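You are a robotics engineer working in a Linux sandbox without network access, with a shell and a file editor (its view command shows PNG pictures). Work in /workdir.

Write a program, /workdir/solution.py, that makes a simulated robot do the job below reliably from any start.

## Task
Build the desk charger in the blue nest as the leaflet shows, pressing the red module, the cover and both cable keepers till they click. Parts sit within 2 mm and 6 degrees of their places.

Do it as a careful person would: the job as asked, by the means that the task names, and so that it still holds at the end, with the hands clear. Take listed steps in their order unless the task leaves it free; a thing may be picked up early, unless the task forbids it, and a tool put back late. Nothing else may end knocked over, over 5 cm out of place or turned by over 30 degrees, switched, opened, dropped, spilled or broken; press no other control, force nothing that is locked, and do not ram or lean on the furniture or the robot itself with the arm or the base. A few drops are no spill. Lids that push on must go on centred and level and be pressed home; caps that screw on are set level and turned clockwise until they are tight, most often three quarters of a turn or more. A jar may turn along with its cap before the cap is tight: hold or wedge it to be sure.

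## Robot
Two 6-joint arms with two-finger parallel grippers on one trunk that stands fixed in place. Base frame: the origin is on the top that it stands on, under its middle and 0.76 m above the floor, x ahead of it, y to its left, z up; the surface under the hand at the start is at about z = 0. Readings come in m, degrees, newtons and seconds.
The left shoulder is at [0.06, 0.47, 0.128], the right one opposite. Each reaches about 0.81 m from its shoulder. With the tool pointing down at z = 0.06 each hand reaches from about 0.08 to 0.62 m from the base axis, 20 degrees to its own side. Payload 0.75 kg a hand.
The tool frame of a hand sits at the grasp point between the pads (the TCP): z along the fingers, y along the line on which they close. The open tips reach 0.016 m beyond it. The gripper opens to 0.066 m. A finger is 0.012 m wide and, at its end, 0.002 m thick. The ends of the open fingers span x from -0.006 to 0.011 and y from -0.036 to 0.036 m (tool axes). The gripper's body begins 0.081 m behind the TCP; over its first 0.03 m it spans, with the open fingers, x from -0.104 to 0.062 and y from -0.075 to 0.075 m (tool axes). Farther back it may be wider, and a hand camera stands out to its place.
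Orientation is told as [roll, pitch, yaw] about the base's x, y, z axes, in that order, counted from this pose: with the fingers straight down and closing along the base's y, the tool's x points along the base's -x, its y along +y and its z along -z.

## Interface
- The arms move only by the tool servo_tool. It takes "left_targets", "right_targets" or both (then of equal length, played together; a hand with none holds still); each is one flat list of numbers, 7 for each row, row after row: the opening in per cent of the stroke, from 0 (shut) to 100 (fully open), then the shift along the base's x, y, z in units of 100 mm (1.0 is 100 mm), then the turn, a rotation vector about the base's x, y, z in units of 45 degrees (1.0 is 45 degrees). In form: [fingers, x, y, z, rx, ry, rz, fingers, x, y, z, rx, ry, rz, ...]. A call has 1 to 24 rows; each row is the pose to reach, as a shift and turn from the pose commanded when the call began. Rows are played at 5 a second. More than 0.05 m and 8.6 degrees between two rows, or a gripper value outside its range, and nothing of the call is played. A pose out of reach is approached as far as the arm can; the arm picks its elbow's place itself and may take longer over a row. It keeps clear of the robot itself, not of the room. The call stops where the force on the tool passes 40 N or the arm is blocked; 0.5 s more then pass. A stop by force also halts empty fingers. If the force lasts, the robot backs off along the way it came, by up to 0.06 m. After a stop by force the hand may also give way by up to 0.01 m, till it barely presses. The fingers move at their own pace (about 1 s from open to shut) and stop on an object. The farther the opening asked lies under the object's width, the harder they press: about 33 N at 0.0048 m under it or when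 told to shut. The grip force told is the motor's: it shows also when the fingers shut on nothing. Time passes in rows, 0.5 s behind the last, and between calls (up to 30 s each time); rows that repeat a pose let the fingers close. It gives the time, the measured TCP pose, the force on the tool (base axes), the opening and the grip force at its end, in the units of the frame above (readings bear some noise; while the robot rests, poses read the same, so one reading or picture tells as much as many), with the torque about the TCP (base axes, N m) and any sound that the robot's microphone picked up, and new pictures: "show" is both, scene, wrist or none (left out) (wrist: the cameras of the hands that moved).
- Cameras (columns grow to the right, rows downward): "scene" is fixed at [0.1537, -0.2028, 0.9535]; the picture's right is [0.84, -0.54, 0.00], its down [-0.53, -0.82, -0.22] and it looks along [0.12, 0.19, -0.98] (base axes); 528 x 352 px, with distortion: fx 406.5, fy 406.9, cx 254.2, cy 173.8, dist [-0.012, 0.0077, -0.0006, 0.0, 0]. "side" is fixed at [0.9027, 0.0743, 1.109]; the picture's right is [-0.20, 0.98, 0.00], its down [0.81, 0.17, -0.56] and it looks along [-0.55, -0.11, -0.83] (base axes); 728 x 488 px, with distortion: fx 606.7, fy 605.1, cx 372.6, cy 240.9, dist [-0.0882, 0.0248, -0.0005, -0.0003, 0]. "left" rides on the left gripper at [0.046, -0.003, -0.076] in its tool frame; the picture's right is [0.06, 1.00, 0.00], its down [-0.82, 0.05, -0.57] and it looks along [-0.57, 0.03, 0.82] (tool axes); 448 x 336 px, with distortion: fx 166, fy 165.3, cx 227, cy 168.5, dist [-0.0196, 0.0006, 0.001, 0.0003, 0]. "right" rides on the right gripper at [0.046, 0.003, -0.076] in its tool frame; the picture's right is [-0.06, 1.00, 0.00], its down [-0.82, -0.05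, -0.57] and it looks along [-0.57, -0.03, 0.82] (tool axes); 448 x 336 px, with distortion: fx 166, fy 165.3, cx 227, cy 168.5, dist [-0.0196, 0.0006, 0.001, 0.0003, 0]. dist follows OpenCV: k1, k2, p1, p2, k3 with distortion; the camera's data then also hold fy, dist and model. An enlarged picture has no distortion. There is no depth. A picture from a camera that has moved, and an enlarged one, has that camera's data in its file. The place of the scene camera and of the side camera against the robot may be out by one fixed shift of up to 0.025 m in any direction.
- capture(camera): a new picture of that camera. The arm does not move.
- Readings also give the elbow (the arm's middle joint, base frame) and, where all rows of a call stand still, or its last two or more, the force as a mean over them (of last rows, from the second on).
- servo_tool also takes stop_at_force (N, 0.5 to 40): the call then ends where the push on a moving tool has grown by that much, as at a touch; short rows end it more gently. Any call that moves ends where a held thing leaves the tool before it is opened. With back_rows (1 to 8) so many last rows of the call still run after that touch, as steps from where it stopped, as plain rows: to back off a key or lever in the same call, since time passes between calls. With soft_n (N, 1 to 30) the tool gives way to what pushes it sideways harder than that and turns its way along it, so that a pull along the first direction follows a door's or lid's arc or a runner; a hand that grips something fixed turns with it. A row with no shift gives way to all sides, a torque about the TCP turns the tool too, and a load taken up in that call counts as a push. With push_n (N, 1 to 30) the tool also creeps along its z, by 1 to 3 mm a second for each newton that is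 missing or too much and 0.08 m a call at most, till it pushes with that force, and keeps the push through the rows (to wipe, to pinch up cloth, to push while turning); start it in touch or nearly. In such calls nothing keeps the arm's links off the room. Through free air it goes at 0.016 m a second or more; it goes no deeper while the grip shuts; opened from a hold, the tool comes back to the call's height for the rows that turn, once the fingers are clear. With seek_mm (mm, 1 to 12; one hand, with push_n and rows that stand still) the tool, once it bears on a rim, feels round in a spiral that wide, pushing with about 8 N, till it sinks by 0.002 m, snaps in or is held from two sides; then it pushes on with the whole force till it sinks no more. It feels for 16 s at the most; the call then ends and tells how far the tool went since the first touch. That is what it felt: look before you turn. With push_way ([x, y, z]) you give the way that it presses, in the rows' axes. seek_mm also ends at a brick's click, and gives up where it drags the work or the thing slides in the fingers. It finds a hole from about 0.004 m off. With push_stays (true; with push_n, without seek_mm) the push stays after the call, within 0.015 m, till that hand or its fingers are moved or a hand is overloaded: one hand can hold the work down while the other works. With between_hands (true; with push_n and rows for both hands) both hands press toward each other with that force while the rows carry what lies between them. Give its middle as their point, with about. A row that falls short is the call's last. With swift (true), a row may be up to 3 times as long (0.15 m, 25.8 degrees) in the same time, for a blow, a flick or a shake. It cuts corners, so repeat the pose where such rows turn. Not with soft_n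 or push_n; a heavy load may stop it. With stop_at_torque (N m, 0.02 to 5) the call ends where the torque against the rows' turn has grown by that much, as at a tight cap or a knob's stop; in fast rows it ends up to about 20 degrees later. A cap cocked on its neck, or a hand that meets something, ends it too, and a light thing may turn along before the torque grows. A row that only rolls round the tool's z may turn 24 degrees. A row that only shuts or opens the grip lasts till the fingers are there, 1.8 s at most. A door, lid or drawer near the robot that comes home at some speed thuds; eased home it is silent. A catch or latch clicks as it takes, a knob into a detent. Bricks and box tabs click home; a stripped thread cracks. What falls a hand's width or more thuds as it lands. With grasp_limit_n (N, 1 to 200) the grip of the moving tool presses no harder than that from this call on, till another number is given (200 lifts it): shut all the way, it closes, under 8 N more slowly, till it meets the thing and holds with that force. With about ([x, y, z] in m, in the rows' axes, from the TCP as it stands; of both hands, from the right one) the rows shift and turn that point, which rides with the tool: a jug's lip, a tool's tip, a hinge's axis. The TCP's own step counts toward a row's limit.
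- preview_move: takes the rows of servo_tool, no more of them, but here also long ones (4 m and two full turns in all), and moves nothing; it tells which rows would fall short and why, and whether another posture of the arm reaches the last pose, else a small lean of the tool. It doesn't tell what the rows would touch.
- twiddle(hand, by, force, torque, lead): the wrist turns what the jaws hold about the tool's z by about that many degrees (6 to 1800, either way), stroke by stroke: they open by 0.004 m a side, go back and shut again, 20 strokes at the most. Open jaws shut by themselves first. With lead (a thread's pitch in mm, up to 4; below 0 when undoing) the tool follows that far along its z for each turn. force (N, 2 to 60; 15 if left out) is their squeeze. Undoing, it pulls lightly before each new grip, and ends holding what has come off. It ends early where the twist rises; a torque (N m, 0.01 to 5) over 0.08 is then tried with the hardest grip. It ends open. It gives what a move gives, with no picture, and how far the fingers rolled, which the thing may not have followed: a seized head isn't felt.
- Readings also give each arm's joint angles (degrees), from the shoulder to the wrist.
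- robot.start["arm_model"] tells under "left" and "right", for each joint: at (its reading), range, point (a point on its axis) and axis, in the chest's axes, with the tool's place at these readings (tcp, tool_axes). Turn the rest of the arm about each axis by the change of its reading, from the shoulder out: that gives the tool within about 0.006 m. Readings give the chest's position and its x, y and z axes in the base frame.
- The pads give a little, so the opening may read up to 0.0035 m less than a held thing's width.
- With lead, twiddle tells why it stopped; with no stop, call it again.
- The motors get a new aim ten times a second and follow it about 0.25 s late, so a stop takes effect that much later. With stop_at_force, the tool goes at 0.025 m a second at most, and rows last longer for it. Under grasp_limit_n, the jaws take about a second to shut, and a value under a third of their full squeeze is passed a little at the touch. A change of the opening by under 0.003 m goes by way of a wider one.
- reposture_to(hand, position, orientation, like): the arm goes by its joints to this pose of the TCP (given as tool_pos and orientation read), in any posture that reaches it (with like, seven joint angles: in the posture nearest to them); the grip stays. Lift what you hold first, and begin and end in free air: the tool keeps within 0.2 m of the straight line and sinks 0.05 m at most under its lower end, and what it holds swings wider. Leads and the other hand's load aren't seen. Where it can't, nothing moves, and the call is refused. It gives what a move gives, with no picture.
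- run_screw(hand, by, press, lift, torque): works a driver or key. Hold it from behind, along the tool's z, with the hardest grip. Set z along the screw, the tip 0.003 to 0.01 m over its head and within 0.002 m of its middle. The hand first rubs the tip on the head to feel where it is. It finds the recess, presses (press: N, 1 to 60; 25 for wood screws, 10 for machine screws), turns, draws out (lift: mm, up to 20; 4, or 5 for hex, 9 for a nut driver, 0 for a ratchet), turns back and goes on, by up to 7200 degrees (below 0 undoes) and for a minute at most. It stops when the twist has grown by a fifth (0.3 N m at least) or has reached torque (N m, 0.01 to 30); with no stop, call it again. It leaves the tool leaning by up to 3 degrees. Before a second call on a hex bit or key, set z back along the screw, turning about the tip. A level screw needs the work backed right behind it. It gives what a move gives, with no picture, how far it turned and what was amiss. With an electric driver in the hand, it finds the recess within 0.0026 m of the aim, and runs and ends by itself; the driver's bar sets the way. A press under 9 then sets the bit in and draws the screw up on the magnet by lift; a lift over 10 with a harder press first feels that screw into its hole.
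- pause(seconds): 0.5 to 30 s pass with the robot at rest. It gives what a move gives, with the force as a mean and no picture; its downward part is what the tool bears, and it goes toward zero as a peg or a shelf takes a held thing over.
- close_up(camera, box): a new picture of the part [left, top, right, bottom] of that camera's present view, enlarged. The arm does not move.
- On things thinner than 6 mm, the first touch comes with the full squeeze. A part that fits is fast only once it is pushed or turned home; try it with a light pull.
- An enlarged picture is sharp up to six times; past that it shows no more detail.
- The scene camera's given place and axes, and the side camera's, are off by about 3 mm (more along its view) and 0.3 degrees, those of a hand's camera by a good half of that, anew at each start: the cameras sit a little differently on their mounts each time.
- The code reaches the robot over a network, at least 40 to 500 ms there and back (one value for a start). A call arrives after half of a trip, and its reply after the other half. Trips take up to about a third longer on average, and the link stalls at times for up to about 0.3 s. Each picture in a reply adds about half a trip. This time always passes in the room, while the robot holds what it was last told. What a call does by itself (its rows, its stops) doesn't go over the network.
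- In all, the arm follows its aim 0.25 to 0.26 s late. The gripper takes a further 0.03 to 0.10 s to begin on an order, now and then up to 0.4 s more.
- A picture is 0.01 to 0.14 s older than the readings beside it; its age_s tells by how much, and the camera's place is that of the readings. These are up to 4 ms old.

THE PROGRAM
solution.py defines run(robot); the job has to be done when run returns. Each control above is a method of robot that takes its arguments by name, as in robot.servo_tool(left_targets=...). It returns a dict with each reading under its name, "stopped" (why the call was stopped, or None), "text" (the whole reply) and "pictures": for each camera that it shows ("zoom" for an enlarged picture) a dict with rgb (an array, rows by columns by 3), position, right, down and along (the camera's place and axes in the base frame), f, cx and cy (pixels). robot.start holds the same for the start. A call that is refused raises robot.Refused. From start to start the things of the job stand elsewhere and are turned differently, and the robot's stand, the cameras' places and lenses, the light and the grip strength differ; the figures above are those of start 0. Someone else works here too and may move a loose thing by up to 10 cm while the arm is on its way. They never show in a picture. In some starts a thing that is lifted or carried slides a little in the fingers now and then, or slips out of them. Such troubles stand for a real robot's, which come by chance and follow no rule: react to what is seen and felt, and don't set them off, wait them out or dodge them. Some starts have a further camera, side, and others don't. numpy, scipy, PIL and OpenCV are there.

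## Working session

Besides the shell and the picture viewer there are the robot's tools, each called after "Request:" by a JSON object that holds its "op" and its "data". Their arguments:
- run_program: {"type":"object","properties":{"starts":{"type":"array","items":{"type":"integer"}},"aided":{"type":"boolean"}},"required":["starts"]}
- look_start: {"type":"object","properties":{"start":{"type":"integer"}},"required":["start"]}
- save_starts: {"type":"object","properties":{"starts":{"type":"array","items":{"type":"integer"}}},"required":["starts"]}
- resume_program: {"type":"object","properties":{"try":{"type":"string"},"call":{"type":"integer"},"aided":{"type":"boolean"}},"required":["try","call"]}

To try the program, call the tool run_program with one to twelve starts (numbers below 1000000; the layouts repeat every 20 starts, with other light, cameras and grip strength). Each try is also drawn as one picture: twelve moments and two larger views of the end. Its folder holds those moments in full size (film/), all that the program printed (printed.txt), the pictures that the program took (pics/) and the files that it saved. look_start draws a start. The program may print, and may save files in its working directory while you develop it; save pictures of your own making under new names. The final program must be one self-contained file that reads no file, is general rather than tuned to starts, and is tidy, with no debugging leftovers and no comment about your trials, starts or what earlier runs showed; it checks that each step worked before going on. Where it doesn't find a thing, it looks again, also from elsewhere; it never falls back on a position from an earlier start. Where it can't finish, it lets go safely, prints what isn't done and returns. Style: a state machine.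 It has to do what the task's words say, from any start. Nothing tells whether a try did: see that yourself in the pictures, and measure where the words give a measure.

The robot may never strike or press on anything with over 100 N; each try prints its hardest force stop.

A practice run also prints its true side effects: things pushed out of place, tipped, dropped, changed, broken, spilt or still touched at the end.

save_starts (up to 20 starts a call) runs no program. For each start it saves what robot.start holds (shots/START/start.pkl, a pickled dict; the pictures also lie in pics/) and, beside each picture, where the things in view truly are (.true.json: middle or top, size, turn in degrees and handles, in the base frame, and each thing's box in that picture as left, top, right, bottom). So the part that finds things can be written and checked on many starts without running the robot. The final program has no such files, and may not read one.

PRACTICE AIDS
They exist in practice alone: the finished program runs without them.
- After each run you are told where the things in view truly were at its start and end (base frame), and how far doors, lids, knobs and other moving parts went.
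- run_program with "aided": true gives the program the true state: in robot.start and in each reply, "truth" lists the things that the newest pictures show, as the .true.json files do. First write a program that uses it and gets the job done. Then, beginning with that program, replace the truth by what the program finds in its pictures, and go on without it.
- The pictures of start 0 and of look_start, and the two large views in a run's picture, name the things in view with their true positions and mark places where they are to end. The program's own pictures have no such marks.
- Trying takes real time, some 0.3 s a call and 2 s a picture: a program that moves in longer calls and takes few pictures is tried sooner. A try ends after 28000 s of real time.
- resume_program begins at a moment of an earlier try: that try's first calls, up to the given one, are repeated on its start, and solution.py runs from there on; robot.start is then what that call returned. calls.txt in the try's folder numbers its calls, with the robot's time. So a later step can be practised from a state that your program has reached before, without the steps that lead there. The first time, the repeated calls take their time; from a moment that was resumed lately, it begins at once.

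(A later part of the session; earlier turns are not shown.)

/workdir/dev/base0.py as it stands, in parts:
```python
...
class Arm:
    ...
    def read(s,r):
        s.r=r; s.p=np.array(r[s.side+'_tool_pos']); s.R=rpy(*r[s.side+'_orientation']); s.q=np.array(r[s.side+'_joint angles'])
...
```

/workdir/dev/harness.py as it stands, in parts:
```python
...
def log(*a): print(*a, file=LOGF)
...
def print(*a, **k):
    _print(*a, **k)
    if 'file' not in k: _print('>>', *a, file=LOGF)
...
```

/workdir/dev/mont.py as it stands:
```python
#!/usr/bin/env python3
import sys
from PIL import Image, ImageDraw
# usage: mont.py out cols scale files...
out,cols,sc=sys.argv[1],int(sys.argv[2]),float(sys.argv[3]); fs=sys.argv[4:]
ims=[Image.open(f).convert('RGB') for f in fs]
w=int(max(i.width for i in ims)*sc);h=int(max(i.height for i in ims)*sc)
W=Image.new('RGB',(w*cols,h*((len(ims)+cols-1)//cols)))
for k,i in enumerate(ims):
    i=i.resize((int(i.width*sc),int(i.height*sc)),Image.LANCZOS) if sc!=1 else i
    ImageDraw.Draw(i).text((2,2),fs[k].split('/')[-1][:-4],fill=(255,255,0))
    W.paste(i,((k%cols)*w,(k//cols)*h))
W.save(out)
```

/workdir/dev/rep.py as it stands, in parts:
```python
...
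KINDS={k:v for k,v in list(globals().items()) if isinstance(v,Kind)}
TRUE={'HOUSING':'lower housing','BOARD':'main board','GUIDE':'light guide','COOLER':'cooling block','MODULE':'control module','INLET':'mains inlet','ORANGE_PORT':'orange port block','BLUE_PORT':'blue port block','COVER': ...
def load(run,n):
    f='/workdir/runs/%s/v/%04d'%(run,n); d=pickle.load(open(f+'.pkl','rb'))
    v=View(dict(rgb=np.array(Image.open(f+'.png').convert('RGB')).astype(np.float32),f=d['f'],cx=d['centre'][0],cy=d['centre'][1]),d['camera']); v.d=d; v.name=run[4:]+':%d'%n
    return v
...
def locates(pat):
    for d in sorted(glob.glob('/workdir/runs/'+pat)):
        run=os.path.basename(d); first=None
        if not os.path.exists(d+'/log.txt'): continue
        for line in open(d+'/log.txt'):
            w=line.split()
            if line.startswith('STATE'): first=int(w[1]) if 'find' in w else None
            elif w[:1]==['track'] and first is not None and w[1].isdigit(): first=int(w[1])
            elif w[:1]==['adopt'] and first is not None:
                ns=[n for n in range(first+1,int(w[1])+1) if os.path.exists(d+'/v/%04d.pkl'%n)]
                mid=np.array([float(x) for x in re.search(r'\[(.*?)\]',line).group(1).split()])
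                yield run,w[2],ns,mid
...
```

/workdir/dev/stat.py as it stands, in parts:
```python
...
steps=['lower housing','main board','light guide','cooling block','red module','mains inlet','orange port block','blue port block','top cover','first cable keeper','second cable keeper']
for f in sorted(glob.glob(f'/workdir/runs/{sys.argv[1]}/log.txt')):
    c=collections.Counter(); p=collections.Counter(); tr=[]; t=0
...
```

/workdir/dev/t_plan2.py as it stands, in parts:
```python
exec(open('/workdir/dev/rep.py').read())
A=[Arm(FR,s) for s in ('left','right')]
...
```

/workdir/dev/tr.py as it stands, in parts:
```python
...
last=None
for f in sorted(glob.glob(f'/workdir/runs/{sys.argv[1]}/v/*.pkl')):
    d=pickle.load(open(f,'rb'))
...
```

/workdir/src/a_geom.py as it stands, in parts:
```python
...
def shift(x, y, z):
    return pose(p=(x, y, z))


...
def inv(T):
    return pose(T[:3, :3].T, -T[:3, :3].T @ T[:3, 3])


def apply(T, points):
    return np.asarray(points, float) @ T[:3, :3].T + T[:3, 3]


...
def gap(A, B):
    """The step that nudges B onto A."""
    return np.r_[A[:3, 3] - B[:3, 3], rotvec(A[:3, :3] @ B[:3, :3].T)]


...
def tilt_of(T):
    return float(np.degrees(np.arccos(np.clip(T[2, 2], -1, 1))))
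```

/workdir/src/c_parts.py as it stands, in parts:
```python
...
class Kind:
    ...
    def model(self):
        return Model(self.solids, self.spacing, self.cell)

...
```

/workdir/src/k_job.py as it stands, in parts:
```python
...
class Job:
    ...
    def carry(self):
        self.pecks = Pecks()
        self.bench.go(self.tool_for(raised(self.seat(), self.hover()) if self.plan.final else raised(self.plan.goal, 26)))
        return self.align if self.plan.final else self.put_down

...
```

View /tmp/m.png

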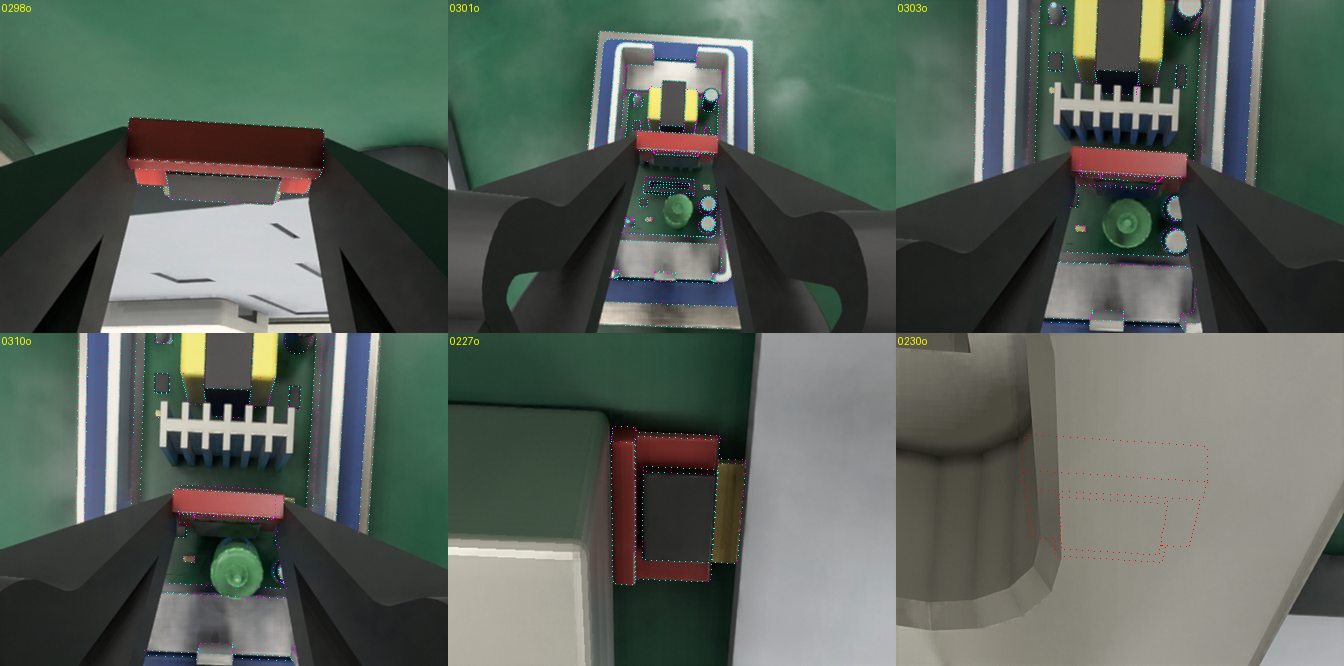

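```bash
cd /workdir; export OMP_NUM_THREADS=1 OPENBLAS_NUM_THREADS=1; cat > dev/slips.py <<'E'
# held parts: true motion in the tool frame between pictures, and believed motion
import glob,pickle,sys,numpy as np
exec(open('/workdir/dev/rep.py').read())
for r in sorted(glob.glob(f'/workdir/runs/{sys.argv[1]}')):
    prev=None
    states=[(int(l.split()[1]),l.split()[-3]) for l in open(r+'/log.txt') if l.startswith('STATE')]
    for f in sorted(glob.glob(r+'/v/*.pkl')):
        d=pickle.load(open(f,'rb')); n=int(f[-8:-4]); st=[s for k,s in states if k<n][-1]
        held=[(nm,T) for nm,T,h,_ in d['things'] if h]
        if not held: prev=None; continue
        nm,T=held[0]; mid=apply(T,KINDS[nm].model.middle)
        c=[t for t in d['truth'] or [] if t['name']==TRUE[nm]]
        if not c: continue
        t=min(c,key=lambda t:np.linalg.norm(np.array(t['centre'])*1000-mid))
        cur=dict(n=n,st=st,loc=inv(d['tool'])@T,terr=tilt_of(T)-t['tilt'],zerr=mid[2]-t['centre'][2]*1000,nm=nm)
        if prev and prev['st'] in('pick','align','put_down') :
            g=gap(cur['loc']@shift(*KINDS[nm].model.middle),prev['loc']@shift(*KINDS[nm].model.middle))
            if np.linalg.norm(g[:3])>1.5 or np.linalg.norm(g[3:])>3.5:
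                print(r[-12:].replace('_start',' '),prev['n'],prev['st'],nm[:6],'jump',g.round(1),'tilt err %.0f>%.0f z err %.1f>%.1f'%(prev['terr'],cur['terr'],prev['zerr'],cur['zerr']))
        prev=cur
E
python dev/slips.py '02[789]*' | sed -E 's/ +/ /g; s/\[ /[/g; s/ \]/]/g'
```

```text
027 203 549 pick KEEPER jump [1.5 0.1 -0.2 0.8 1.7 -0.2] tilt err -2>-1 z err -0.3>0.7
027 207 62 align HOUSIN jump [1.5 0. 4.6 0.3 0.1 -0.] tilt err -1>0 z err 5.8>0.8
027 207 393 pick BLUE_P jump [1.5 -0.1 0.3 -0.3 0.6 -0.1] tilt err 0>0 z err -1.3>-0.3
027 208 55 align HOUSIN jump [0. 0. 3. -0.1 0.2 -0.1] tilt err 0>-3 z err 4.4>0.1
027 208 126 align GUIDE jump [-0.1 -0. 2.5 -0.1 0.4 0.] tilt err -1>-1 z err 2.0>-0.6
027 208 441 pick KEEPER jump [1.6 0.1 -0.2 0.2 -0.4 -0.] tilt err -0>-0 z err -0.4>-0.5
027 210 124 pick GUIDE jump [-1.4 -0. 0.5 0.2 1.4 0.3] tilt err -0>-2 z err -0.3>0.6
027 210 444 pick KEEPER jump [-2.1 0.1 -0.5 0.6 -0.7 0.] tilt err 0>-1 z err 0.8>1.2
027 213 41 pick HOUSIN jump [-0.5 -0.1 4.4 0.5 0.4 0.] tilt err 1>0 z err 5.5>0.3
027 213 149 pick GUIDE jump [-1.3 0.1 -2.2 0.5 1.9 -0.1] tilt err -1>-2 z err -3.7>-1.2
027 213 270 pick INLET jump [-1.6 0.1 -0.2 0.6 0.4 0.1] tilt err 1>-1 z err 0.3>0.4
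027 213 328 pick ORANGE jump [-2.6 -0. -2.2 0.1 -0.7 0.] tilt err 1>-1 z err -1.2>3.1
027 213 330 align ORANGE jump [-0.1 -0. 1.8 -0.1 1.4 -0.4] tilt err -1>-1 z err 3.1>0.5
027 213 674 pick COVER jump [-1.5 -0.1 0.2 -0.7 -0.6 0.1] tilt err -0>0 z err 0.6>0.5
027 214 61 align HOUSIN jump [0. -0. 9.7 -0.3 -0.1 0.1] tilt err -1>0 z err 9.8>1.2
027 214 126 pick BOARD jump [-1.7 0. -0.3 0.5 -0.4 0.2] tilt err 1>0 z err 0.4>-0.1
027 214 337 align ORANGE jump [0.2 0. 1.9 0.1 -1.5 -0.8] tilt err 0>-1 z err 2.9>0.7
027 214 403 align COVER jump [-0.2 -0.1 3.3 -0. -0.8 0.2] tilt err -0>-0 z err 4.0>1.5
027 216 42 pick HOUSIN jump [0.5 0. -1.7 -0.1 -0.3 0.1] tilt err 0>0 z err -2.3>-0.2
027 216 203 align COOLER jump [-2.2 -0.1 2.2 -0. -0.2 0.1] tilt err -1>-1 z err 3.1>1.1
027 216 362 pick BLUE_P jump [-1.6 0.3 -1.2 -0.3 1.3 0.2] tilt err 0>-0 z err -0.6>-0.1
027 218 239 pick MODULE jump [-0.6 0.1 -0.2 -0.3 4.5 0.] tilt err 1>6 z err -0.2>0.1
027 218 524 align COVER jump [1.1 0.2 5.2 -0.4 0.1 0.] tilt err -0>0 z err 5.7>0.8
028 221 138 pick GUIDE jump [-1.5 0.3 0.2 0.7 1.7 -0.] tilt err -1>-1 z err -0.1>0.8
028 221 186 pick GUIDE jump [-2.4 0.3 1.7 0.2 -1.6 -0.1] tilt err -0>-0 z err -1.0>-1.5
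028 221 219 pick COOLER jump [-1.6 -0.1 -0.4 -0.1 -0. -0.] tilt err -1>-1 z err 0.1>-0.2
028 221 310 pick MODULE jump [-1.3 0.2 -0.1 -0.3 5. -0.2] tilt err -0>5 z err 0.4>-0.7
028 221 337 pick MODULE jump [-1.7 -0. -0.6 0.4 0.2 -0.1] tilt err 0>-1 z err -1.1>1.0
028 221 403 pick ORANGE jump [-1.6 -0. -0.4 -0.2 0.9 -0.1] tilt err -0>0 z err 0.3>0.7
028 221 600 pick KEEPER jump [-1.7 0. -0.4 0.6 -0.2 -0.2] tilt err -1>-0 z err 0.2>1.5
028 222 434 pick KEEPER jump [1.5 -0. 0.5 0.4 0.3 -0.1] tilt err -1>0 z err 0.8>1.7
028 224 123 pick GUIDE jump [-2.5 0.3 1.7 -0.4 3. -0.4] tilt err -2>-2 z err -0.2>-1.1
028 224 276 align COOLER jump [0.7 0. 0.9 -0.5 4.5 -0.1] tilt err 0>-4 z err 0.5>0.1
028 225 268 pick MODULE jump [-1.5 0.2 -0.3 -0.1 -0.9 0.2] tilt err -1>0 z err -1.1>-0.2
028 226 284 align INLET jump [0.4 -0.1 3. 0.2 2.5 0.3] tilt err -3>0 z err 3.6>0.8
028 226 389 pick COVER jump [1.8 0.1 0.3 0.3 -0.1 0.2] tilt err 1>0 z err 0.6>0.3
028 226 431 pick KEEPER jump [1.5 0.2 0.5 0.2 0.1 0.4] tilt err -1>-1 z err 0.8>1.3
028 229 42 align HOUSIN jump [0.2 -0. 1.7 -0. 0.5 0.] tilt err 0>0 z err 2.8>1.1
028 229 223 pick MODULE jump [1. 0.2 2.5 -0.5 0. -0.4] tilt err 1>2 z err 0.8>0.6
028 229 273 pick INLET jump [-1.7 0.1 -0.6 -0.1 0.3 -0.] tilt err 1>-1 z err 0.8>-0.9
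028 229 337 align BLUE_P jump [-1.1 -0. 1. 0.5 -3.6 -0.] tilt err -1>-3 z err 0.1>-1.2
028 231 104 pick BOARD jump [1.8 -0.1 -0. 0.4 0.2 0.2] tilt err 2>-2 z err -0.1>3.5
028 231 632 pick KEEPER jump [-1.8 0.1 -0.9 -0.2 -1.2 0.1] tilt err 0>-0 z err -0.7>0.8
028 235 63 align HOUSIN jump [-0.1 0. 3.8 -0.3 0.4 -0.] tilt err -1>-1 z err 4.9>1.5
028 235 124 pick GUIDE jump [-1.5 0.3 0.3 1. 1.6 -0.1] tilt err 0>0 z err -0.8>-0.3
028 235 169 pick COOLER jump [-1.5 0.2 0.1 0.2 0. 0.] tilt err 0>0 z err -0.2>1.2
029 229 189 pick COOLER jump [1.2 0.1 1.1 -0. 0.1 0.1] tilt err 0>-1 z err 3.9>1.2
029 239 100 align BOARD jump [0.5 -0. 3.8 0.1 -5.6 -0.] tilt err -6>-5 z err 4.6>2.6
029 239 102 align BOARD jump [0. -0. 2.1 -0. -4.1 -0.] tilt err -5>-1 z err 2.6>0.4
029 239 134 pick GUIDE jump [0.1 -0.1 3.4 0.1 0.7 -0.3] tilt err -0>-1 z err 3.7>-2.1
029 240 54 pick HOUSIN jump [-2.4 0.3 -0.5 -0. -0.2 -0.3] tilt err -1>0 z err -0.7>0.3
029 241 215 pick MODULE jump [-1.4 0.1 -0.2 -0.7 4.9 -0.1] tilt err -1>4 z err -0.5>-0.4
029 243 110 pick GUIDE jump [-1.6 0. 0.2 0.5 1.9 -0.1] tilt err -0>-1 z err -0.5>-0.5
029 243 183 pick COOLER jump [-1.8 -0.1 -0.2 0. -0.4 0.1] tilt err 0>0 z err -1.3>1.1
029 243 218 pick MODULE jump [-1.8 -0.1 -0.2 -0.2 0.3 -0.3] tilt err 1>-1 z err -1.0>-0.9
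029 243 394 pick BLUE_P jump [-1.4 -0.1 -0.5 0.1 0.2 -0.3] tilt err 0>-1 z err 0.1>0.1
029 243 720 pick KEEPER jump [-1.6 -0. -0.4 0.2 0.2 0.2] tilt err -0>-0 z err -0.9>0.3
029 245 120 align BOARD jump [0.2 -0.1 5.2 0.8 -1.8 0.1] tilt err -1>0 z err 6.4>1.2
029 245 213 pick COOLER jump [-1.5 -0.1 -0.6 0.1 -0.1 0.1] tilt err 0>-0 z err 0.1>0.5
029 245 276 pick MODULE jump [-1.5 -0. -0.1 0.1 0.4 0.1] tilt err 0>-0 z err 0.3>0.0
029 245 301 align MODULE jump [1. -0.1 4.4 -0.2 13.4 -0.3] tilt err 0>-13 z err -0.7>-3.6
029 245 303 align MODULE jump [-0.9 -0.1 2.1 -0.7 0.2 -0.2] tilt err -13>-14 z err -3.6>-5.4
029 245 576 pick GUIDE jump [-2.6 -0.2 2.4 0.9 18.1 0.1] tilt err -15>-2 z err 3.0>0.5
029 246 42 pick HOUSIN jump [0.2 0. 6.8 0. 0.9 0.1] tilt err -1>0 z err 6.5>0.2
029 246 51 align HOUSIN jump [0.1 0. 2.7 0. 0.5 -0.] tilt err 0>0 z err 4.0>0.1
029 246 111 align GUIDE jump [1.5 -0.1 1.9 -0.5 1.6 0.] tilt err -2>-3 z err -0.8>-2.3
029 246 165 align COOLER jump [0.5 -0.1 1.8 -0.1 3.4 0.3] tilt err -3>0 z err 0.4>0.5
029 246 274 align ORANGE jump [0.1 -0.1 2.5 -0. -3. 0.2] tilt err -3>0 z err 3.1>1.3
```

```bash
cd /workdir; sed -n 1,248p src/d_fit.py
```

```text
# ---------------------------------------------------------------- pictures and pose fitting

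def camera_pose(picture):
    u, _, vt = np.linalg.svd(np.c_[picture['right'], picture['down'], picture['along']])
    return pose(u @ vt, np.array(picture['position']) * 1000)


class View:
    """An undistorted picture, the pose of its camera, and the things that may stand in the way."""

    def __init__(self, picture, camera, source=None):
        self.picture, self.source = picture, source
        self.mount = inv(source.pose) @ camera if source else None
        self.rgb = cv2.GaussianBlur(picture['rgb'].astype(np.float32), (0, 0), 0.8)
        self.f, self.centre = picture['f'], np.array([picture['cx'], picture['cy']])
        self.shape = np.array(self.rgb.shape[1::-1])
        self.camera, self.blockers, self.colours = camera, [], {}
        self.dx = cv2.Scharr(self.rgb, cv2.CV_32F, 1, 0, scale=1 / 32)
        self.dy = cv2.Scharr(self.rgb, cv2.CV_32F, 0, 1, scale=1 / 32)

    def refresh(self):
        """Takes over what has been learnt since about where the camera is."""
        self.camera = self.source.pose @ self.mount

    def crop(self, point, field):
        """The part of the view that shows a field that wide round a point."""
        pixel, depth = self.project(point)
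        half = field / 2 * self.f / depth
        (u0, v0), (u1, v1) = np.clip(pixel - half, 0, self.shape - 16).astype(int), np.clip(pixel + half, 16, self.shape).astype(int)
        part = View(dict(rgb=self.picture['rgb'][v0:v1, u0:u1], f=self.f, cx=self.centre[0] - u0, cy=self.centre[1] - v0), self.camera)
        part.blockers = self.blockers
        return part

    def suits(self, colour):
        """For each pixel, whether it could have this colour: 0 to 1."""
        if colour not in self.colours:
            self.colours[colour] = likeness(self.rgb, colour, 2.0)
        return self.colours[colour]

    def project(self, points):
        local = apply(inv(self.camera), points)
        depth = np.maximum(local[..., 2:], 1.0)
        return local[..., :2] / depth * self.f + self.centre, depth[..., 0]

    def ray(self, pixels):
        pixels = np.asarray(pixels, float)
        return unit(np.insert((pixels - self.centre) / self.f, 2, 1.0, axis=-1) @ self.camera[:3, :3].T)

    def on_level(self, pixels, height):
        ray = self.ray(pixels)
        return self.camera[:3, 3] + ray * ((height - self.camera[2, 3]) / np.minimum(ray[..., 2:], -0.05))

    def inside(self, pixels, margin=3):
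        return ((pixels > margin) & (pixels < self.shape - 1 - margin)).all(-1)

    def free(self, points):
        """Which points lie in the picture and behind none of the blockers."""
        free = self.inside(self.project(points)[0])
        for model, T in self.blockers:
            back = inv(T)
            free[free] = ~model.hides(apply(back, points[free]), apply(back, self.camera[:3, 3]))
        return free

    def sample(self, image, pixels):
        flat = pixels.reshape(-1, pixels.shape[-2], 2).astype(np.float32)
        values = cv2.remap(image, flat, None, cv2.INTER_LINEAR, borderMode=cv2.BORDER_REPLICATE)
        return values.reshape(*pixels.shape[:-1], -1)


def unstacked(pixels, along, cell):
    """The length that each piece of edge counts for, where several may lie on one another in the picture."""
    lengths, cells = np.linalg.norm(along, axis=1), (pixels // cell).astype(np.int64)
    upright = np.abs(along[:, 0]) > np.abs(along[:, 1])
    group = np.unique((cells[:, 0] * 100000 + cells[:, 1]) * 2 + upright, return_inverse=True)[1]
    return lengths * np.minimum(1, 1.4 * cell / (np.bincount(group, lengths)[group] + 1e-9))


class Contour:
    """The edges of a model that show in one view."""

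    def __init__(self, view, model, T, most=500):
        self.view, self.model = view, model
        index, points, rim, outward, colours = model.edges_seen(apply(inv(T), view.camera[:3, 3]))
        keep = np.flatnonzero(view.free(apply(T, points + 0.5 * outward)))
        self.share, self.thinning = len(keep) / max(len(points), 1), max(len(keep) / most, 1)
        keep = keep[np.linspace(0, len(keep) - 1, min(most, len(keep))).astype(int)]
        self.index, self.points, self.rim, self.outward = index[keep], points[keep], rim[keep], outward[keep]
        self.colours = colours[keep]

    def lay(self, T):
        """Projects the edges; slope tells how far each one moves across itself for a step of the pose."""
        view, world = self.view, apply(T, self.points)
        self.pixels, depth = view.project(world)
        along = view.project(world + 0.1 * self.model.along[self.index] @ T[:3, :3].T)[0] - self.pixels
        self.scale = view.f / depth
        pieces = 10 * along * self.model.length[self.index, None]
        self.weight = unstacked(self.pixels, pieces, max(2.5, self.model.spacing * self.scale.mean())) / self.scale
        self.length = self.weight.sum() * self.thinning
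        self.weight /= max(self.weight.mean(), 1e-9)
        self.across = unit(along) @ [[0, 1], [-1, 0]]
        out = view.project(world + 0.1 * self.outward @ T[:3, :3].T)[0] - self.pixels
        self.across *= np.where((out * self.across).sum(1) < 0, -1, 1)[:, None]
        local = np.c_[self.across, -(self.across * (self.pixels - view.centre)).sum(1) / view.f] * self.scale[:, None]
        push = local @ view.camera[:3, :3].T
        self.slope = np.c_[push, np.radians(np.cross(world - T[:3, 3], push))]

    def search(self, reach):
        """Finds the picture's edges on short lines across the model's."""
        steps = np.arange(-reach, reach + 1.0)
        lines = self.pixels[:, None] + self.across[:, None] * steps[:, None]
        dx, dy = self.view.sample(self.view.dx, lines), self.view.sample(self.view.dy, lines)
        a, b = self.across[:, None, :1].astype(np.float32), self.across[:, None, 1:].astype(np.float32)
        across, along = ((dx * a + dy * b) ** 2).sum(2), ((dy * a - dx * b) ** 2).sum(2)
        size = np.sqrt(across)
        low, mid, high = size[:, :-2], size[:, 1:-1], size[:, 2:]
        peak = (mid > low) & (mid >= high)
        self.offset = steps[1:-1] + peak * 0.5 * (high - low) / np.maximum(2 * mid - low - high, 1e-6)
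        sharp = (across / (across + along + 1e-6))[:, 1:-1] ** 6
        self.strength = peak * sharp * mid ** 2 / (mid ** 2 + 3.5 ** 2) * (0.15 + 0.85 * self.coloured(lines))
        self.pull = self.strength * np.sqrt(np.minimum(mid, 40) / 10 + 0.2)

    def coloured(self, lines):
        """Whether an edge at each step of the lines would have the model's colours beside it."""
        suit = np.zeros(lines.shape[:2], np.float32)
        for k in np.unique(self.colours):
            mine = (self.colours == k).any(1)
            suit[mine] = np.maximum(suit[mine], self.view.sample(self.view.suits(self.model.colours[k]), lines[mine])[..., 0])
        nearby = cv2.dilate(np.pad(suit, ((0, 0), (1, 1)), mode='edge'), np.ones((1, 3)))
        inner, outer = nearby[:, :-4], nearby[:, 4:]
        return np.where(self.rim[:, None], inner, np.minimum(inner, outer))

    def residual(self, moved, width):
        miss = self.offset - moved[:, None]
        vote = self.pull * np.exp(-0.5 * (miss / width) ** 2)
        total = vote.sum(1)
        return (vote * miss).sum(1) / (total + 1e-9), self.weight * total / (total + 0.25)

    def support(self, width=1.2):
        return (self.strength * np.exp(-0.5 * (self.offset / width) ** 2)).max(1)


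def fit(model, T, views, widths=(5, 3, 1.6, 1.0), prior=None, most=500):
    """Moves a pose till the model's edges lie on the pictures'.

    widths: how far off, in pixels, an edge may be in each round.
    prior: a pose and the 6x6 information that holds the result near it.
    Returns the pose, the share of edges found, and the information in the pictures.
    """
    info, contours = np.zeros((6, 6)), []
    for width in widths:
        contours = [c for c in (Contour(view, model, T, most) for view in views) if len(c.index) > 5]
        if not contours:
            return T, 0.0, info
        for c in contours:
            c.lay(T)
            c.search(int(3 * width) + 2)
        step = np.zeros(6)
        for _ in range(5):
            info, force = np.zeros((6, 6)), np.zeros(6)
            for c in contours:
                miss, weight = c.residual(c.slope @ step, width)
                weight = weight * min(1.0, 60 / len(miss)) / (0.5 * width) ** 2
                info += (c.slope.T * weight) @ c.slope
                force += c.slope.T @ (weight * miss)
            stiffness = info + 0.02 * np.eye(6)
            if prior is not None:
                stiffness, force = stiffness + prior[1], force + prior[1] @ (gap(prior[0], T) - step)
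            step += np.linalg.solve(stiffness, force)
        T = nudged(T, step)
    for c in contours:
        c.lay(T)
        c.search(4)
    found = sum(c.support() @ c.weight for c in contours) / sum(c.weight.sum() for c in contours)
    return T, float(found), info


def anneal(model, T, view, doubt, seed):
    """Tries many poses that the covariance allows, ever closer round the best, and returns the best."""
    contour, dice = Contour(view, model, T, 220), np.random.default_rng(seed)
    if len(contour.index) <= 5:
        return T
    contour.lay(T)
    root = np.linalg.cholesky(doubt)
    slope = (contour.slope @ root).astype(np.float32)
    blur = np.linalg.norm(slope, axis=1).max()
    reach = int(min(3 * blur, 80)) + 4
    contour.search(reach)
    starts = np.arange(len(slope)) * (2 * reach - 1) + reach - 0.5
    draws = 1.2 * dice.standard_normal((2000, 6), np.float32)
    for scatter in (0.5, 0.35, 0.24, 0.16, 0.1, 0.06, 0.04):
        width = max(0.3 * scatter * blur, 1.0)
        table = cv2.GaussianBlur(contour.strength.astype(np.float32), (0, 1), width) * 2.5 * width
        table = (np.minimum(table, 1) - 0.5 * cv2.blur(np.minimum(table, 1), (int(8 * width), 1))).ravel()
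        moved = np.clip(draws @ slope.T, 1 - reach, reach - 1)
        score = table[(moved + starts).astype(np.int32)] @ contour.weight / len(slope) - 0.002 * (draws ** 2).sum(1)
        best = draws[np.argsort(-score)[:int(10 + 120 * scatter)]]
        draws = np.vstack([best, best[dice.integers(len(best), size=900)] + scatter * dice.standard_normal((900, 6), np.float32)])
    return nudged(T, root @ best[0])


class Matcher:
    """Slides a model's edges over a shrunken picture."""

    BINS = 12

    def __init__(self, view, zoom, slack=1.0):
        self.view, self.zoom = view, min(zoom, 1.0)
        small = cv2.resize(view.rgb, None, fx=self.zoom, fy=self.zoom, interpolation=cv2.INTER_AREA)
        small = cv2.GaussianBlur(small, (0, 0), 0.6)
        dx, dy = cv2.Scharr(small, cv2.CV_32F, 1, 0, scale=1 / 32), cv2.Scharr(small, cv2.CV_32F, 0, 1, scale=1 / 32)
        xx, xy, yy = (dx * dx).sum(2), (dx * dy).sum(2), (dy * dy).sum(2)
        size = np.sqrt(xx + yy)
        size *= size > 0.6 * cv2.dilate(size, np.ones((3, 3)))
        strength, heading = size ** 2 / (size ** 2 + 6.0 ** 2), np.arctan2(2 * xy, xx - yy)
        self.pad = max(small.shape[:2]) // 2
        self.maps = []
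        for k in range(self.BINS):
            match = strength * (0.5 + 0.5 * np.cos(heading - 2 * np.pi * k / self.BINS)) ** 8
            match = cv2.GaussianBlur(cv2.dilate(match, np.ones((3, 3))), (0, 0), 0.8 * slack)
            match -= 0.6 * cv2.blur(match, (15, 15))
            self.maps.append(cv2.copyMakeBorder(match, *[self.pad] * 4, cv2.BORDER_CONSTANT, value=0.1))

    def scores(self, model, T, first, count):
        """The table of scores for the shifts, in shrunken pixels, from the first on."""
        view = self.view
        index, points, *_ = model.edges_seen(apply(inv(T), view.camera[:3, 3]))
        world = apply(T, points)
        pixels, depth = view.project(world)
        along = view.project(world + model.along[index] @ T[:3, :3].T * model.length[index, None])[0] - pixels
        run = np.cumsum(unstacked(pixels, along, 2.5 / self.zoom))
        pick = np.searchsorted(run, (np.arange(80) + 0.5) / 80 * run[-1])
        bins = np.round((np.arctan2(along[pick, 1], along[pick, 0]) / np.pi + 0.5) * self.BINS).astype(int) % self.BINS
        spots = np.round((pixels[pick] + 0.5) * self.zoom - 0.5).astype(int) + self.pad + first
        total = np.zeros(count[::-1], np.float32)
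        for k, (u, v) in zip(bins, np.clip(spots, 0, np.subtract(self.maps[0].shape[::-1], count))):
            total += self.maps[k][v:v + count[1], u:u + count[0]]
        return total / len(pick) * np.sqrt(run[-1] * depth.mean() / view.f / (5 * model.size))

    def best(self, model, T, reach):
        """The best score within reach pixels, and the pose moved there on its level."""
        reach = min(int(reach * self.zoom), self.pad)
        table = self.scores(model, T, -reach, (2 * reach + 1,) * 2)
        v, u = np.unravel_index(table.argmax(), table.shape)
        middle = apply(T, model.middle)
        moved = self.view.on_level(self.view.project(middle)[0] + np.subtract((u, v), reach) / self.zoom, middle[2])
        return float(table[v, u]), shift(*(moved - middle)) @ T
```

```bash
cd /workdir; export OMP_NUM_THREADS=1 OPENBLAS_NUM_THREADS=1; ls runs/029_start245/v | sed -n '/031[0-9]/,/038/p' | tr '\n' ' '; python dev/mont.py /tmp/m.png 3 1 runs/029_start245/v/0316.png runs/029_start245/v/0319.png runs/029_start245/v/0338.png runs/029_start245/v/0340.png runs/029_start245/v/0342.png runs/029_start245/v/0373.png; cat src/e_find.py
```

```text
0310.pkl 0310.png 0310o.png 0316.pkl 0316.png 0316o.png 0319.pkl 0319.png 0319o.png 0334p.jpg 0336.pkl 0336.png 0338.pkl 0338.png 0338o.png 0340.pkl 0340.png 0342.pkl 0342.png 0356p.jpg 0368p.jpg 0371.pkl 0371.png 0373.pkl 0373.png 0381p.jpg 

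# ---------------------------------------------------------------- recognising things

# For each colour: its hue and how far that may be off, and its ranges of saturation and value.
# In a model, a second word after the colour marks a detail that counts on its own.
SHADES = {
    'black': (0, 180, 0.0, 0.3, 0.0, 0.36), 'grey': (0, 180, 0.0, 0.2, 0.14, 0.68), 'metal': (0, 180, 0.0, 0.24, 0.12, 1.0),
    'steel': (0, 180, 0.0, 0.24, 0.33, 1.0), 'white': (0, 180, 0.0, 0.24, 0.4, 1.0),
    'blue': (219, 12, 0.3, 1.0, 0.15, 1.0), 'navy': (223, 12, 0.28, 1.0, 0.15, 0.85), 'red': (0, 10, 0.35, 1.0, 0.15, 1.0),
    'orange': (24, 8, 0.5, 1.0, 0.2, 1.0), 'gold': (42, 14, 0.25, 1.0, 0.3, 1.0), 'yellow': (53, 10, 0.38, 1.0, 0.2, 1.0),
    'green': (134, 18, 0.2, 1.0, 0.1, 0.9), 'mint': (124, 16, 0.27, 0.6, 0.3, 1.0),
    'brass': (88, 51, 0.25, 1.0, 0.1, 1.0), 'gleam': (45, 40, 0.03, 0.3, 0.7, 1.0), 'glare': (0, 180, 0.0, 0.27, 0.8, 1.0),
}
# How some colours look where they mirror the lamps, and how much that counts.
SHEENS = {'black': ('grey', 0.7), 'gold': ('gleam', 1.0), 'brass': ('glare', 1.0)}


def likeness(rgb, colour, lenience=1.0):
    """How well each pixel, in an array of rows, suits the colour: 0 to 1."""
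    colour = colour.split()[0]
    hue, off, s0, s1, v0, v1 = SHADES[colour]
    h, s, v = np.moveaxis(cv2.cvtColor(rgb / np.float32(255), cv2.COLOR_RGB2HSV), -1, 0)
    miss = np.maximum.reduce([(np.abs((h - hue + 180) % 360 - 180) - off) / 10, (s0 - s) / 0.1,
                              (s - s1) / 0.1 * np.minimum(v / 0.25 / lenience, 1) ** 2, (v0 - v) / 0.1,
                              (np.minimum(v, 1) - v1) / 0.1])
    sheen, credit = SHEENS.get(colour, (None, 0))
    return np.clip(1 - miss / lenience, credit and credit * likeness(rgb, sheen, lenience), 1)


def colour_match(view, model, T):
    """The share of the visible surface that has the right colour, and a bonus for each colour seen."""
    eye = apply(inv(T), view.camera[:3, 3])
    index = model.faces_seen(eye)
    index = index[view.free(apply(T, model.skin[index]))]
    if len(index) < 5:
        return 0.0, 0.0
    rgb = view.sample(view.rgb, view.project(apply(T, model.skin[index]))[0][None])
    weight = (model.skin_normal[index] * unit(eye - model.skin[index])).sum(1)
    total, bonus = 0.0, 0.0
    for k, colour in enumerate(model.colours):
        mine = model.skin_colour[index] == k
        if mine.any():
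            match = likeness(rgb[:, mine], colour)[0] @ weight[mine]
            total += match
            bonus += (match / weight[mine].sum() - 0.5) * min(1.0, weight[mine].sum() / 4) * (4 if 'pad' in colour else 1)
    return total / weight.sum(), bonus


class Sighting:
    """A pose of a thing, and how well one picture bears it out."""

    def __init__(self, view, model, T):
        self.T, self.support, self.colour, self.score = T, 0.0, 0.0, -9.0
        contour = Contour(view, model, T, 700)
        self.share = contour.share
        if len(contour.index) > 5:
            contour.lay(T)
            contour.search(4)
            found, lengths = contour.support(), contour.weight * contour.length / contour.weight.sum()
            self.support = found @ lengths / contour.length
            self.colour, bonus = colour_match(view, model, T)
            for k, colour in enumerate(model.colours):
                detail = lengths * (contour.colours == k).any(1) * (' ' in colour)
                bonus += 2.5 * (found - 0.4) @ detail / max(detail.sum(), 14)
            self.score = (self.support - 0.3) * np.sqrt(contour.length / (5 * model.size)) + 0.5 * (self.colour - 1) + 0.1 * bonus


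def lying_ways(kind, step, rests=None):
    """The distinct rotations in which the thing may rest on a level surface."""
    ways = []
    for up in kind.rests if rests is None else rests:
        period = 360 / len(kind.twins) if abs(up[2]) > 0.5 else 360
        ways += [rot(Z * yaw) @ aligning(up, Z) for yaw in np.arange(0, period, step)]
    return ways


def twin_near(kind, T, near):
    """Of the poses in which the thing looks the same as in T, the one nearest to another."""
    return min((T @ twin for twin in kind.twins), key=lambda U: angle(U @ inv(near)))


def distinct(kind, poses, most):
    kept = []
    for T in poses:
        middle = apply(T, kind.model.middle)
        if all(np.linalg.norm(middle - apply(U, kind.model.middle)) > 0.25 * kind.model.size
               or angle(twin_near(kind, T, U) @ inv(U)) > 17 for U in kept):
            kept.append(T)
        if len(kept) == most:
            break
    return kept


def recognise(view, kind, place, reach, room=None, firmness=(0,) * 6):
    """The likeliest poses of a thing whose middle is within reach of a place, best first.

    room: what the thing may lie or lean on; without it, it is flat on the table.
    firmness: for each axis, how much the fit keeps to the resting pose that it starts from.
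    """
    model, floors = kind.model, room.floors(place, reach + 0.3 * kind.model.size) if room else [0]
    scale = view.f / view.project(np.array([place[0], place[1], max(floors)]))[1]
    matcher = Matcher(view, 80 / (scale * model.size))
    widths = [w for w in (14, 9, 6, 4, 2.5, 1.6) if w < 0.04 * scale * model.size] + [1.0]

    def matched(poses, span, most):
        ranked = sorted((matcher.best(model, T, span * scale) for T in poses), key=lambda found: -found[0])
        return distinct(kind, (T for _, T in ranked if not room or room.bears(model, T)), most)

    def fitted(poses):
        hold, doubt = np.diag(np.add([0.02, 0.02, 0.05, 0.02, 0.02, 0.01], firmness)), np.diag(np.square([1, 1, 1.3, 1.2, 1.2, 3]))
        for rank, T in enumerate(poses):
            fits = [fit(model, T, [view], widths, (T, hold), 300)]
            if rank < 4 and not any(firmness):
                fits.append(fit(model, anneal(model, T, view, doubt, rank), [view], widths[-3:], (T, hold), 300))
            yield Sighting(view, model, max(fits, key=lambda found: found[1])[0])

    level = [kind.resting(R, place, floor) for R in lying_ways(kind, 10) for floor in floors]
    found = list(fitted(matched(level, reach, 8)))
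    if len(floors) > 1 and max([0] + [s.support for s in found]) < 0.68:
        ranked = sorted((matcher.best(model, T, reach * scale) for T in level[::len(floors)]), key=lambda found: -found[0])
        leaning = [kind.resting(rot(rot(Z * way) @ X * lean) @ T[:3, :3], apply(T, model.middle), min(floors))
                   for T in distinct(kind, [T for _, T in ranked], 4) for way in range(0, 360, 45) for lean in (17, 34)]
        found += fitted(matched(leaning, 0.25 * model.size, 5))
    found.sort(key=lambda s: -s.score)
    kept = distinct(kind, [s.T for s in found], 5)
    return [s for s in found if any(s.T is T for T in kept)]


def weighed(views, kind, poses, expected, trust):
    """Rival accounts of how a thing lies, best first; each is a sighting in each view, near one of the poses.

    The trust is added to the merit of an account in which the thing is turned as expected.
    """
    model = kind.model

    def sighted(view, T, mm):
        middle, doubt = apply(T, model.middle), np.diag([mm ** 2] * 3 + [3.0 ** 2] * 3)
        for ray in (unit(middle - other.camera[:3, 3]) for other in (view, views[-1])):
            doubt[:3, :3] += 2 * mm ** 2 * np.outer(ray, ray)
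        doubt = lever(T[:3, 3] - middle) @ doubt @ lever(T[:3, 3] - middle).T
        starts = [T] + [anneal(model, T, view, doubt, seed) for seed in range(2)]
        fits = [fit(model, start, [view], (2.5, 1.6, 1.0), (T, np.linalg.inv(doubt)), 300) for start in starts]
        return Sighting(view, model, max(fits, key=lambda found: found[1])[0])

    def merit(rival):
        return sum(seen.score for seen in rival) + trust * (angle(twin_near(kind, rival[-1].T, expected) @ inv(expected)) < 35)

    rivals = [[sighted(view, T, 1.8) for view in views] for T in distinct(kind, poses, 5)]
    for best in sorted(rivals, key=merit)[-1:]:
        rivals += [[sighted(view, seen.T @ flip, 0.7) for view, seen in zip(views, best)] for flip in kind.flips]
    rivals.sort(key=merit, reverse=True)
    kept = distinct(kind, [rival[-1].T for rival in rivals], 3)
    return [(merit(rival), rival) for rival in rivals if any(rival[-1].T is T for T in kept)]


def silhouette(view, points, margin):
    """The pixels within the margin, in mm, of the hull of some points."""
    mask = cv2.fillConvexPoly(np.zeros(view.shape[::-1], np.uint8), cv2.convexHull(view.project(points)[0].astype(np.int32)), 1)
    size = np.ones((2 * round(abs(margin) * view.f / view.camera[2, 3]) + 1,) * 2)
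    return (cv2.dilate if margin > 0 else cv2.erode)(mask, size) > 0


def foreign(view, tray):
    """The pixels of a top view that show neither the bare mat nor the bare tray."""
    red, green, blue = np.moveaxis(view.rgb, -1, 0)
    mat = (green > 1.04 * red + 1) & (green > 0.97 * blue) & (green > 1.03 * (red + blue) / 2 + 1)
    edges = np.sqrt((view.dx ** 2 + view.dy ** 2).sum(2)) > 5 + 0.04 * green
    hull = apply(tray.pose, TRAY.model.hull)
    top, whole = silhouette(view, hull[hull[:, 2] > TRAY_TOP / 2], -2), silhouette(view, hull, 2)
    found = np.where(whole, edges & top, edges | ~mat).astype(np.uint8)
    return cv2.morphologyEx(found, cv2.MORPH_CLOSE, cv2.getStructuringElement(cv2.MORPH_ELLIPSE, (11, 11))) > 0


def likely_places(view, kind, most, strange=None):
    """The places in a top view where the thing's edges and colours match best.

    strange: the pixels that nothing explains so far; a small thing has to be an island of them.
    """
    model, scale = kind.model, view.f / view.camera[2, 3]
    matcher = Matcher(view, 6.6 / np.sqrt(model.size) / scale)
    shape = np.round(view.shape * matcher.zoom).astype(int)
    width = 0.13 * model.size * scale * matcher.zoom

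    def blurred(image, widths=1):
        return cv2.GaussianBlur(cv2.resize(image.astype(np.float32), tuple(shape), interpolation=cv2.INTER_AREA), (0, 0), widths * width)

    shares = np.bincount(model.skin_colour, minlength=len(model.colours)) / len(model.skin)
    weight = sum(np.minimum(blurred(likeness(view.rgb, colour, 1.5), 1 if share > 0.9 else 1.6), 0.6 * share)
                 for colour, share in zip(model.colours, shares)) ** 2 / 0.36
    if strange is not None:
        weight *= np.minimum(blurred(strange) / 0.6, 1) * np.clip(1.3 - 1.8 * blurred(strange, 5), 0, 1)
    edges, cell = np.zeros_like(weight), int(0.21 * view.f * matcher.zoom)
    for u, v in itertools.product(range(0, shape[0], cell), range(0, shape[1], cell)):
        area = edges[v:v + cell, u:u + cell]
        if weight[v:v + cell, u:u + cell].max() > 0.25 * weight.max():
            place = view.on_level((np.array([u, v]) + cell / 2) / matcher.zoom, 10)
            for R in lying_ways(kind, 100 / np.sqrt(model.size)):
                T = kind.resting(R, place, 0 if kind in (NEST, TRAY) else TRAY_TOP / 2)
                middle = view.project(apply(T, model.middle))[0]
                first = np.array([u, v]) - np.round((middle + 0.5) * matcher.zoom - 0.5).astype(int)
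                np.maximum(area, matcher.scores(model, T, first, area.shape[::-1]), out=area)
    merit, places = edges * weight, []
    while len(places) < most and merit.max() > 0.03:
        pixel = np.unravel_index(merit.argmax(), merit.shape)[::-1]
        places.append(view.on_level((np.array(pixel) + 0.5) / matcher.zoom - 0.5, 0.5 * (TRAY_TOP + model.middle[2])))
        cv2.circle(merit, tuple(map(int, pixel)), int(4 * width), 0, -1)
    return places
```

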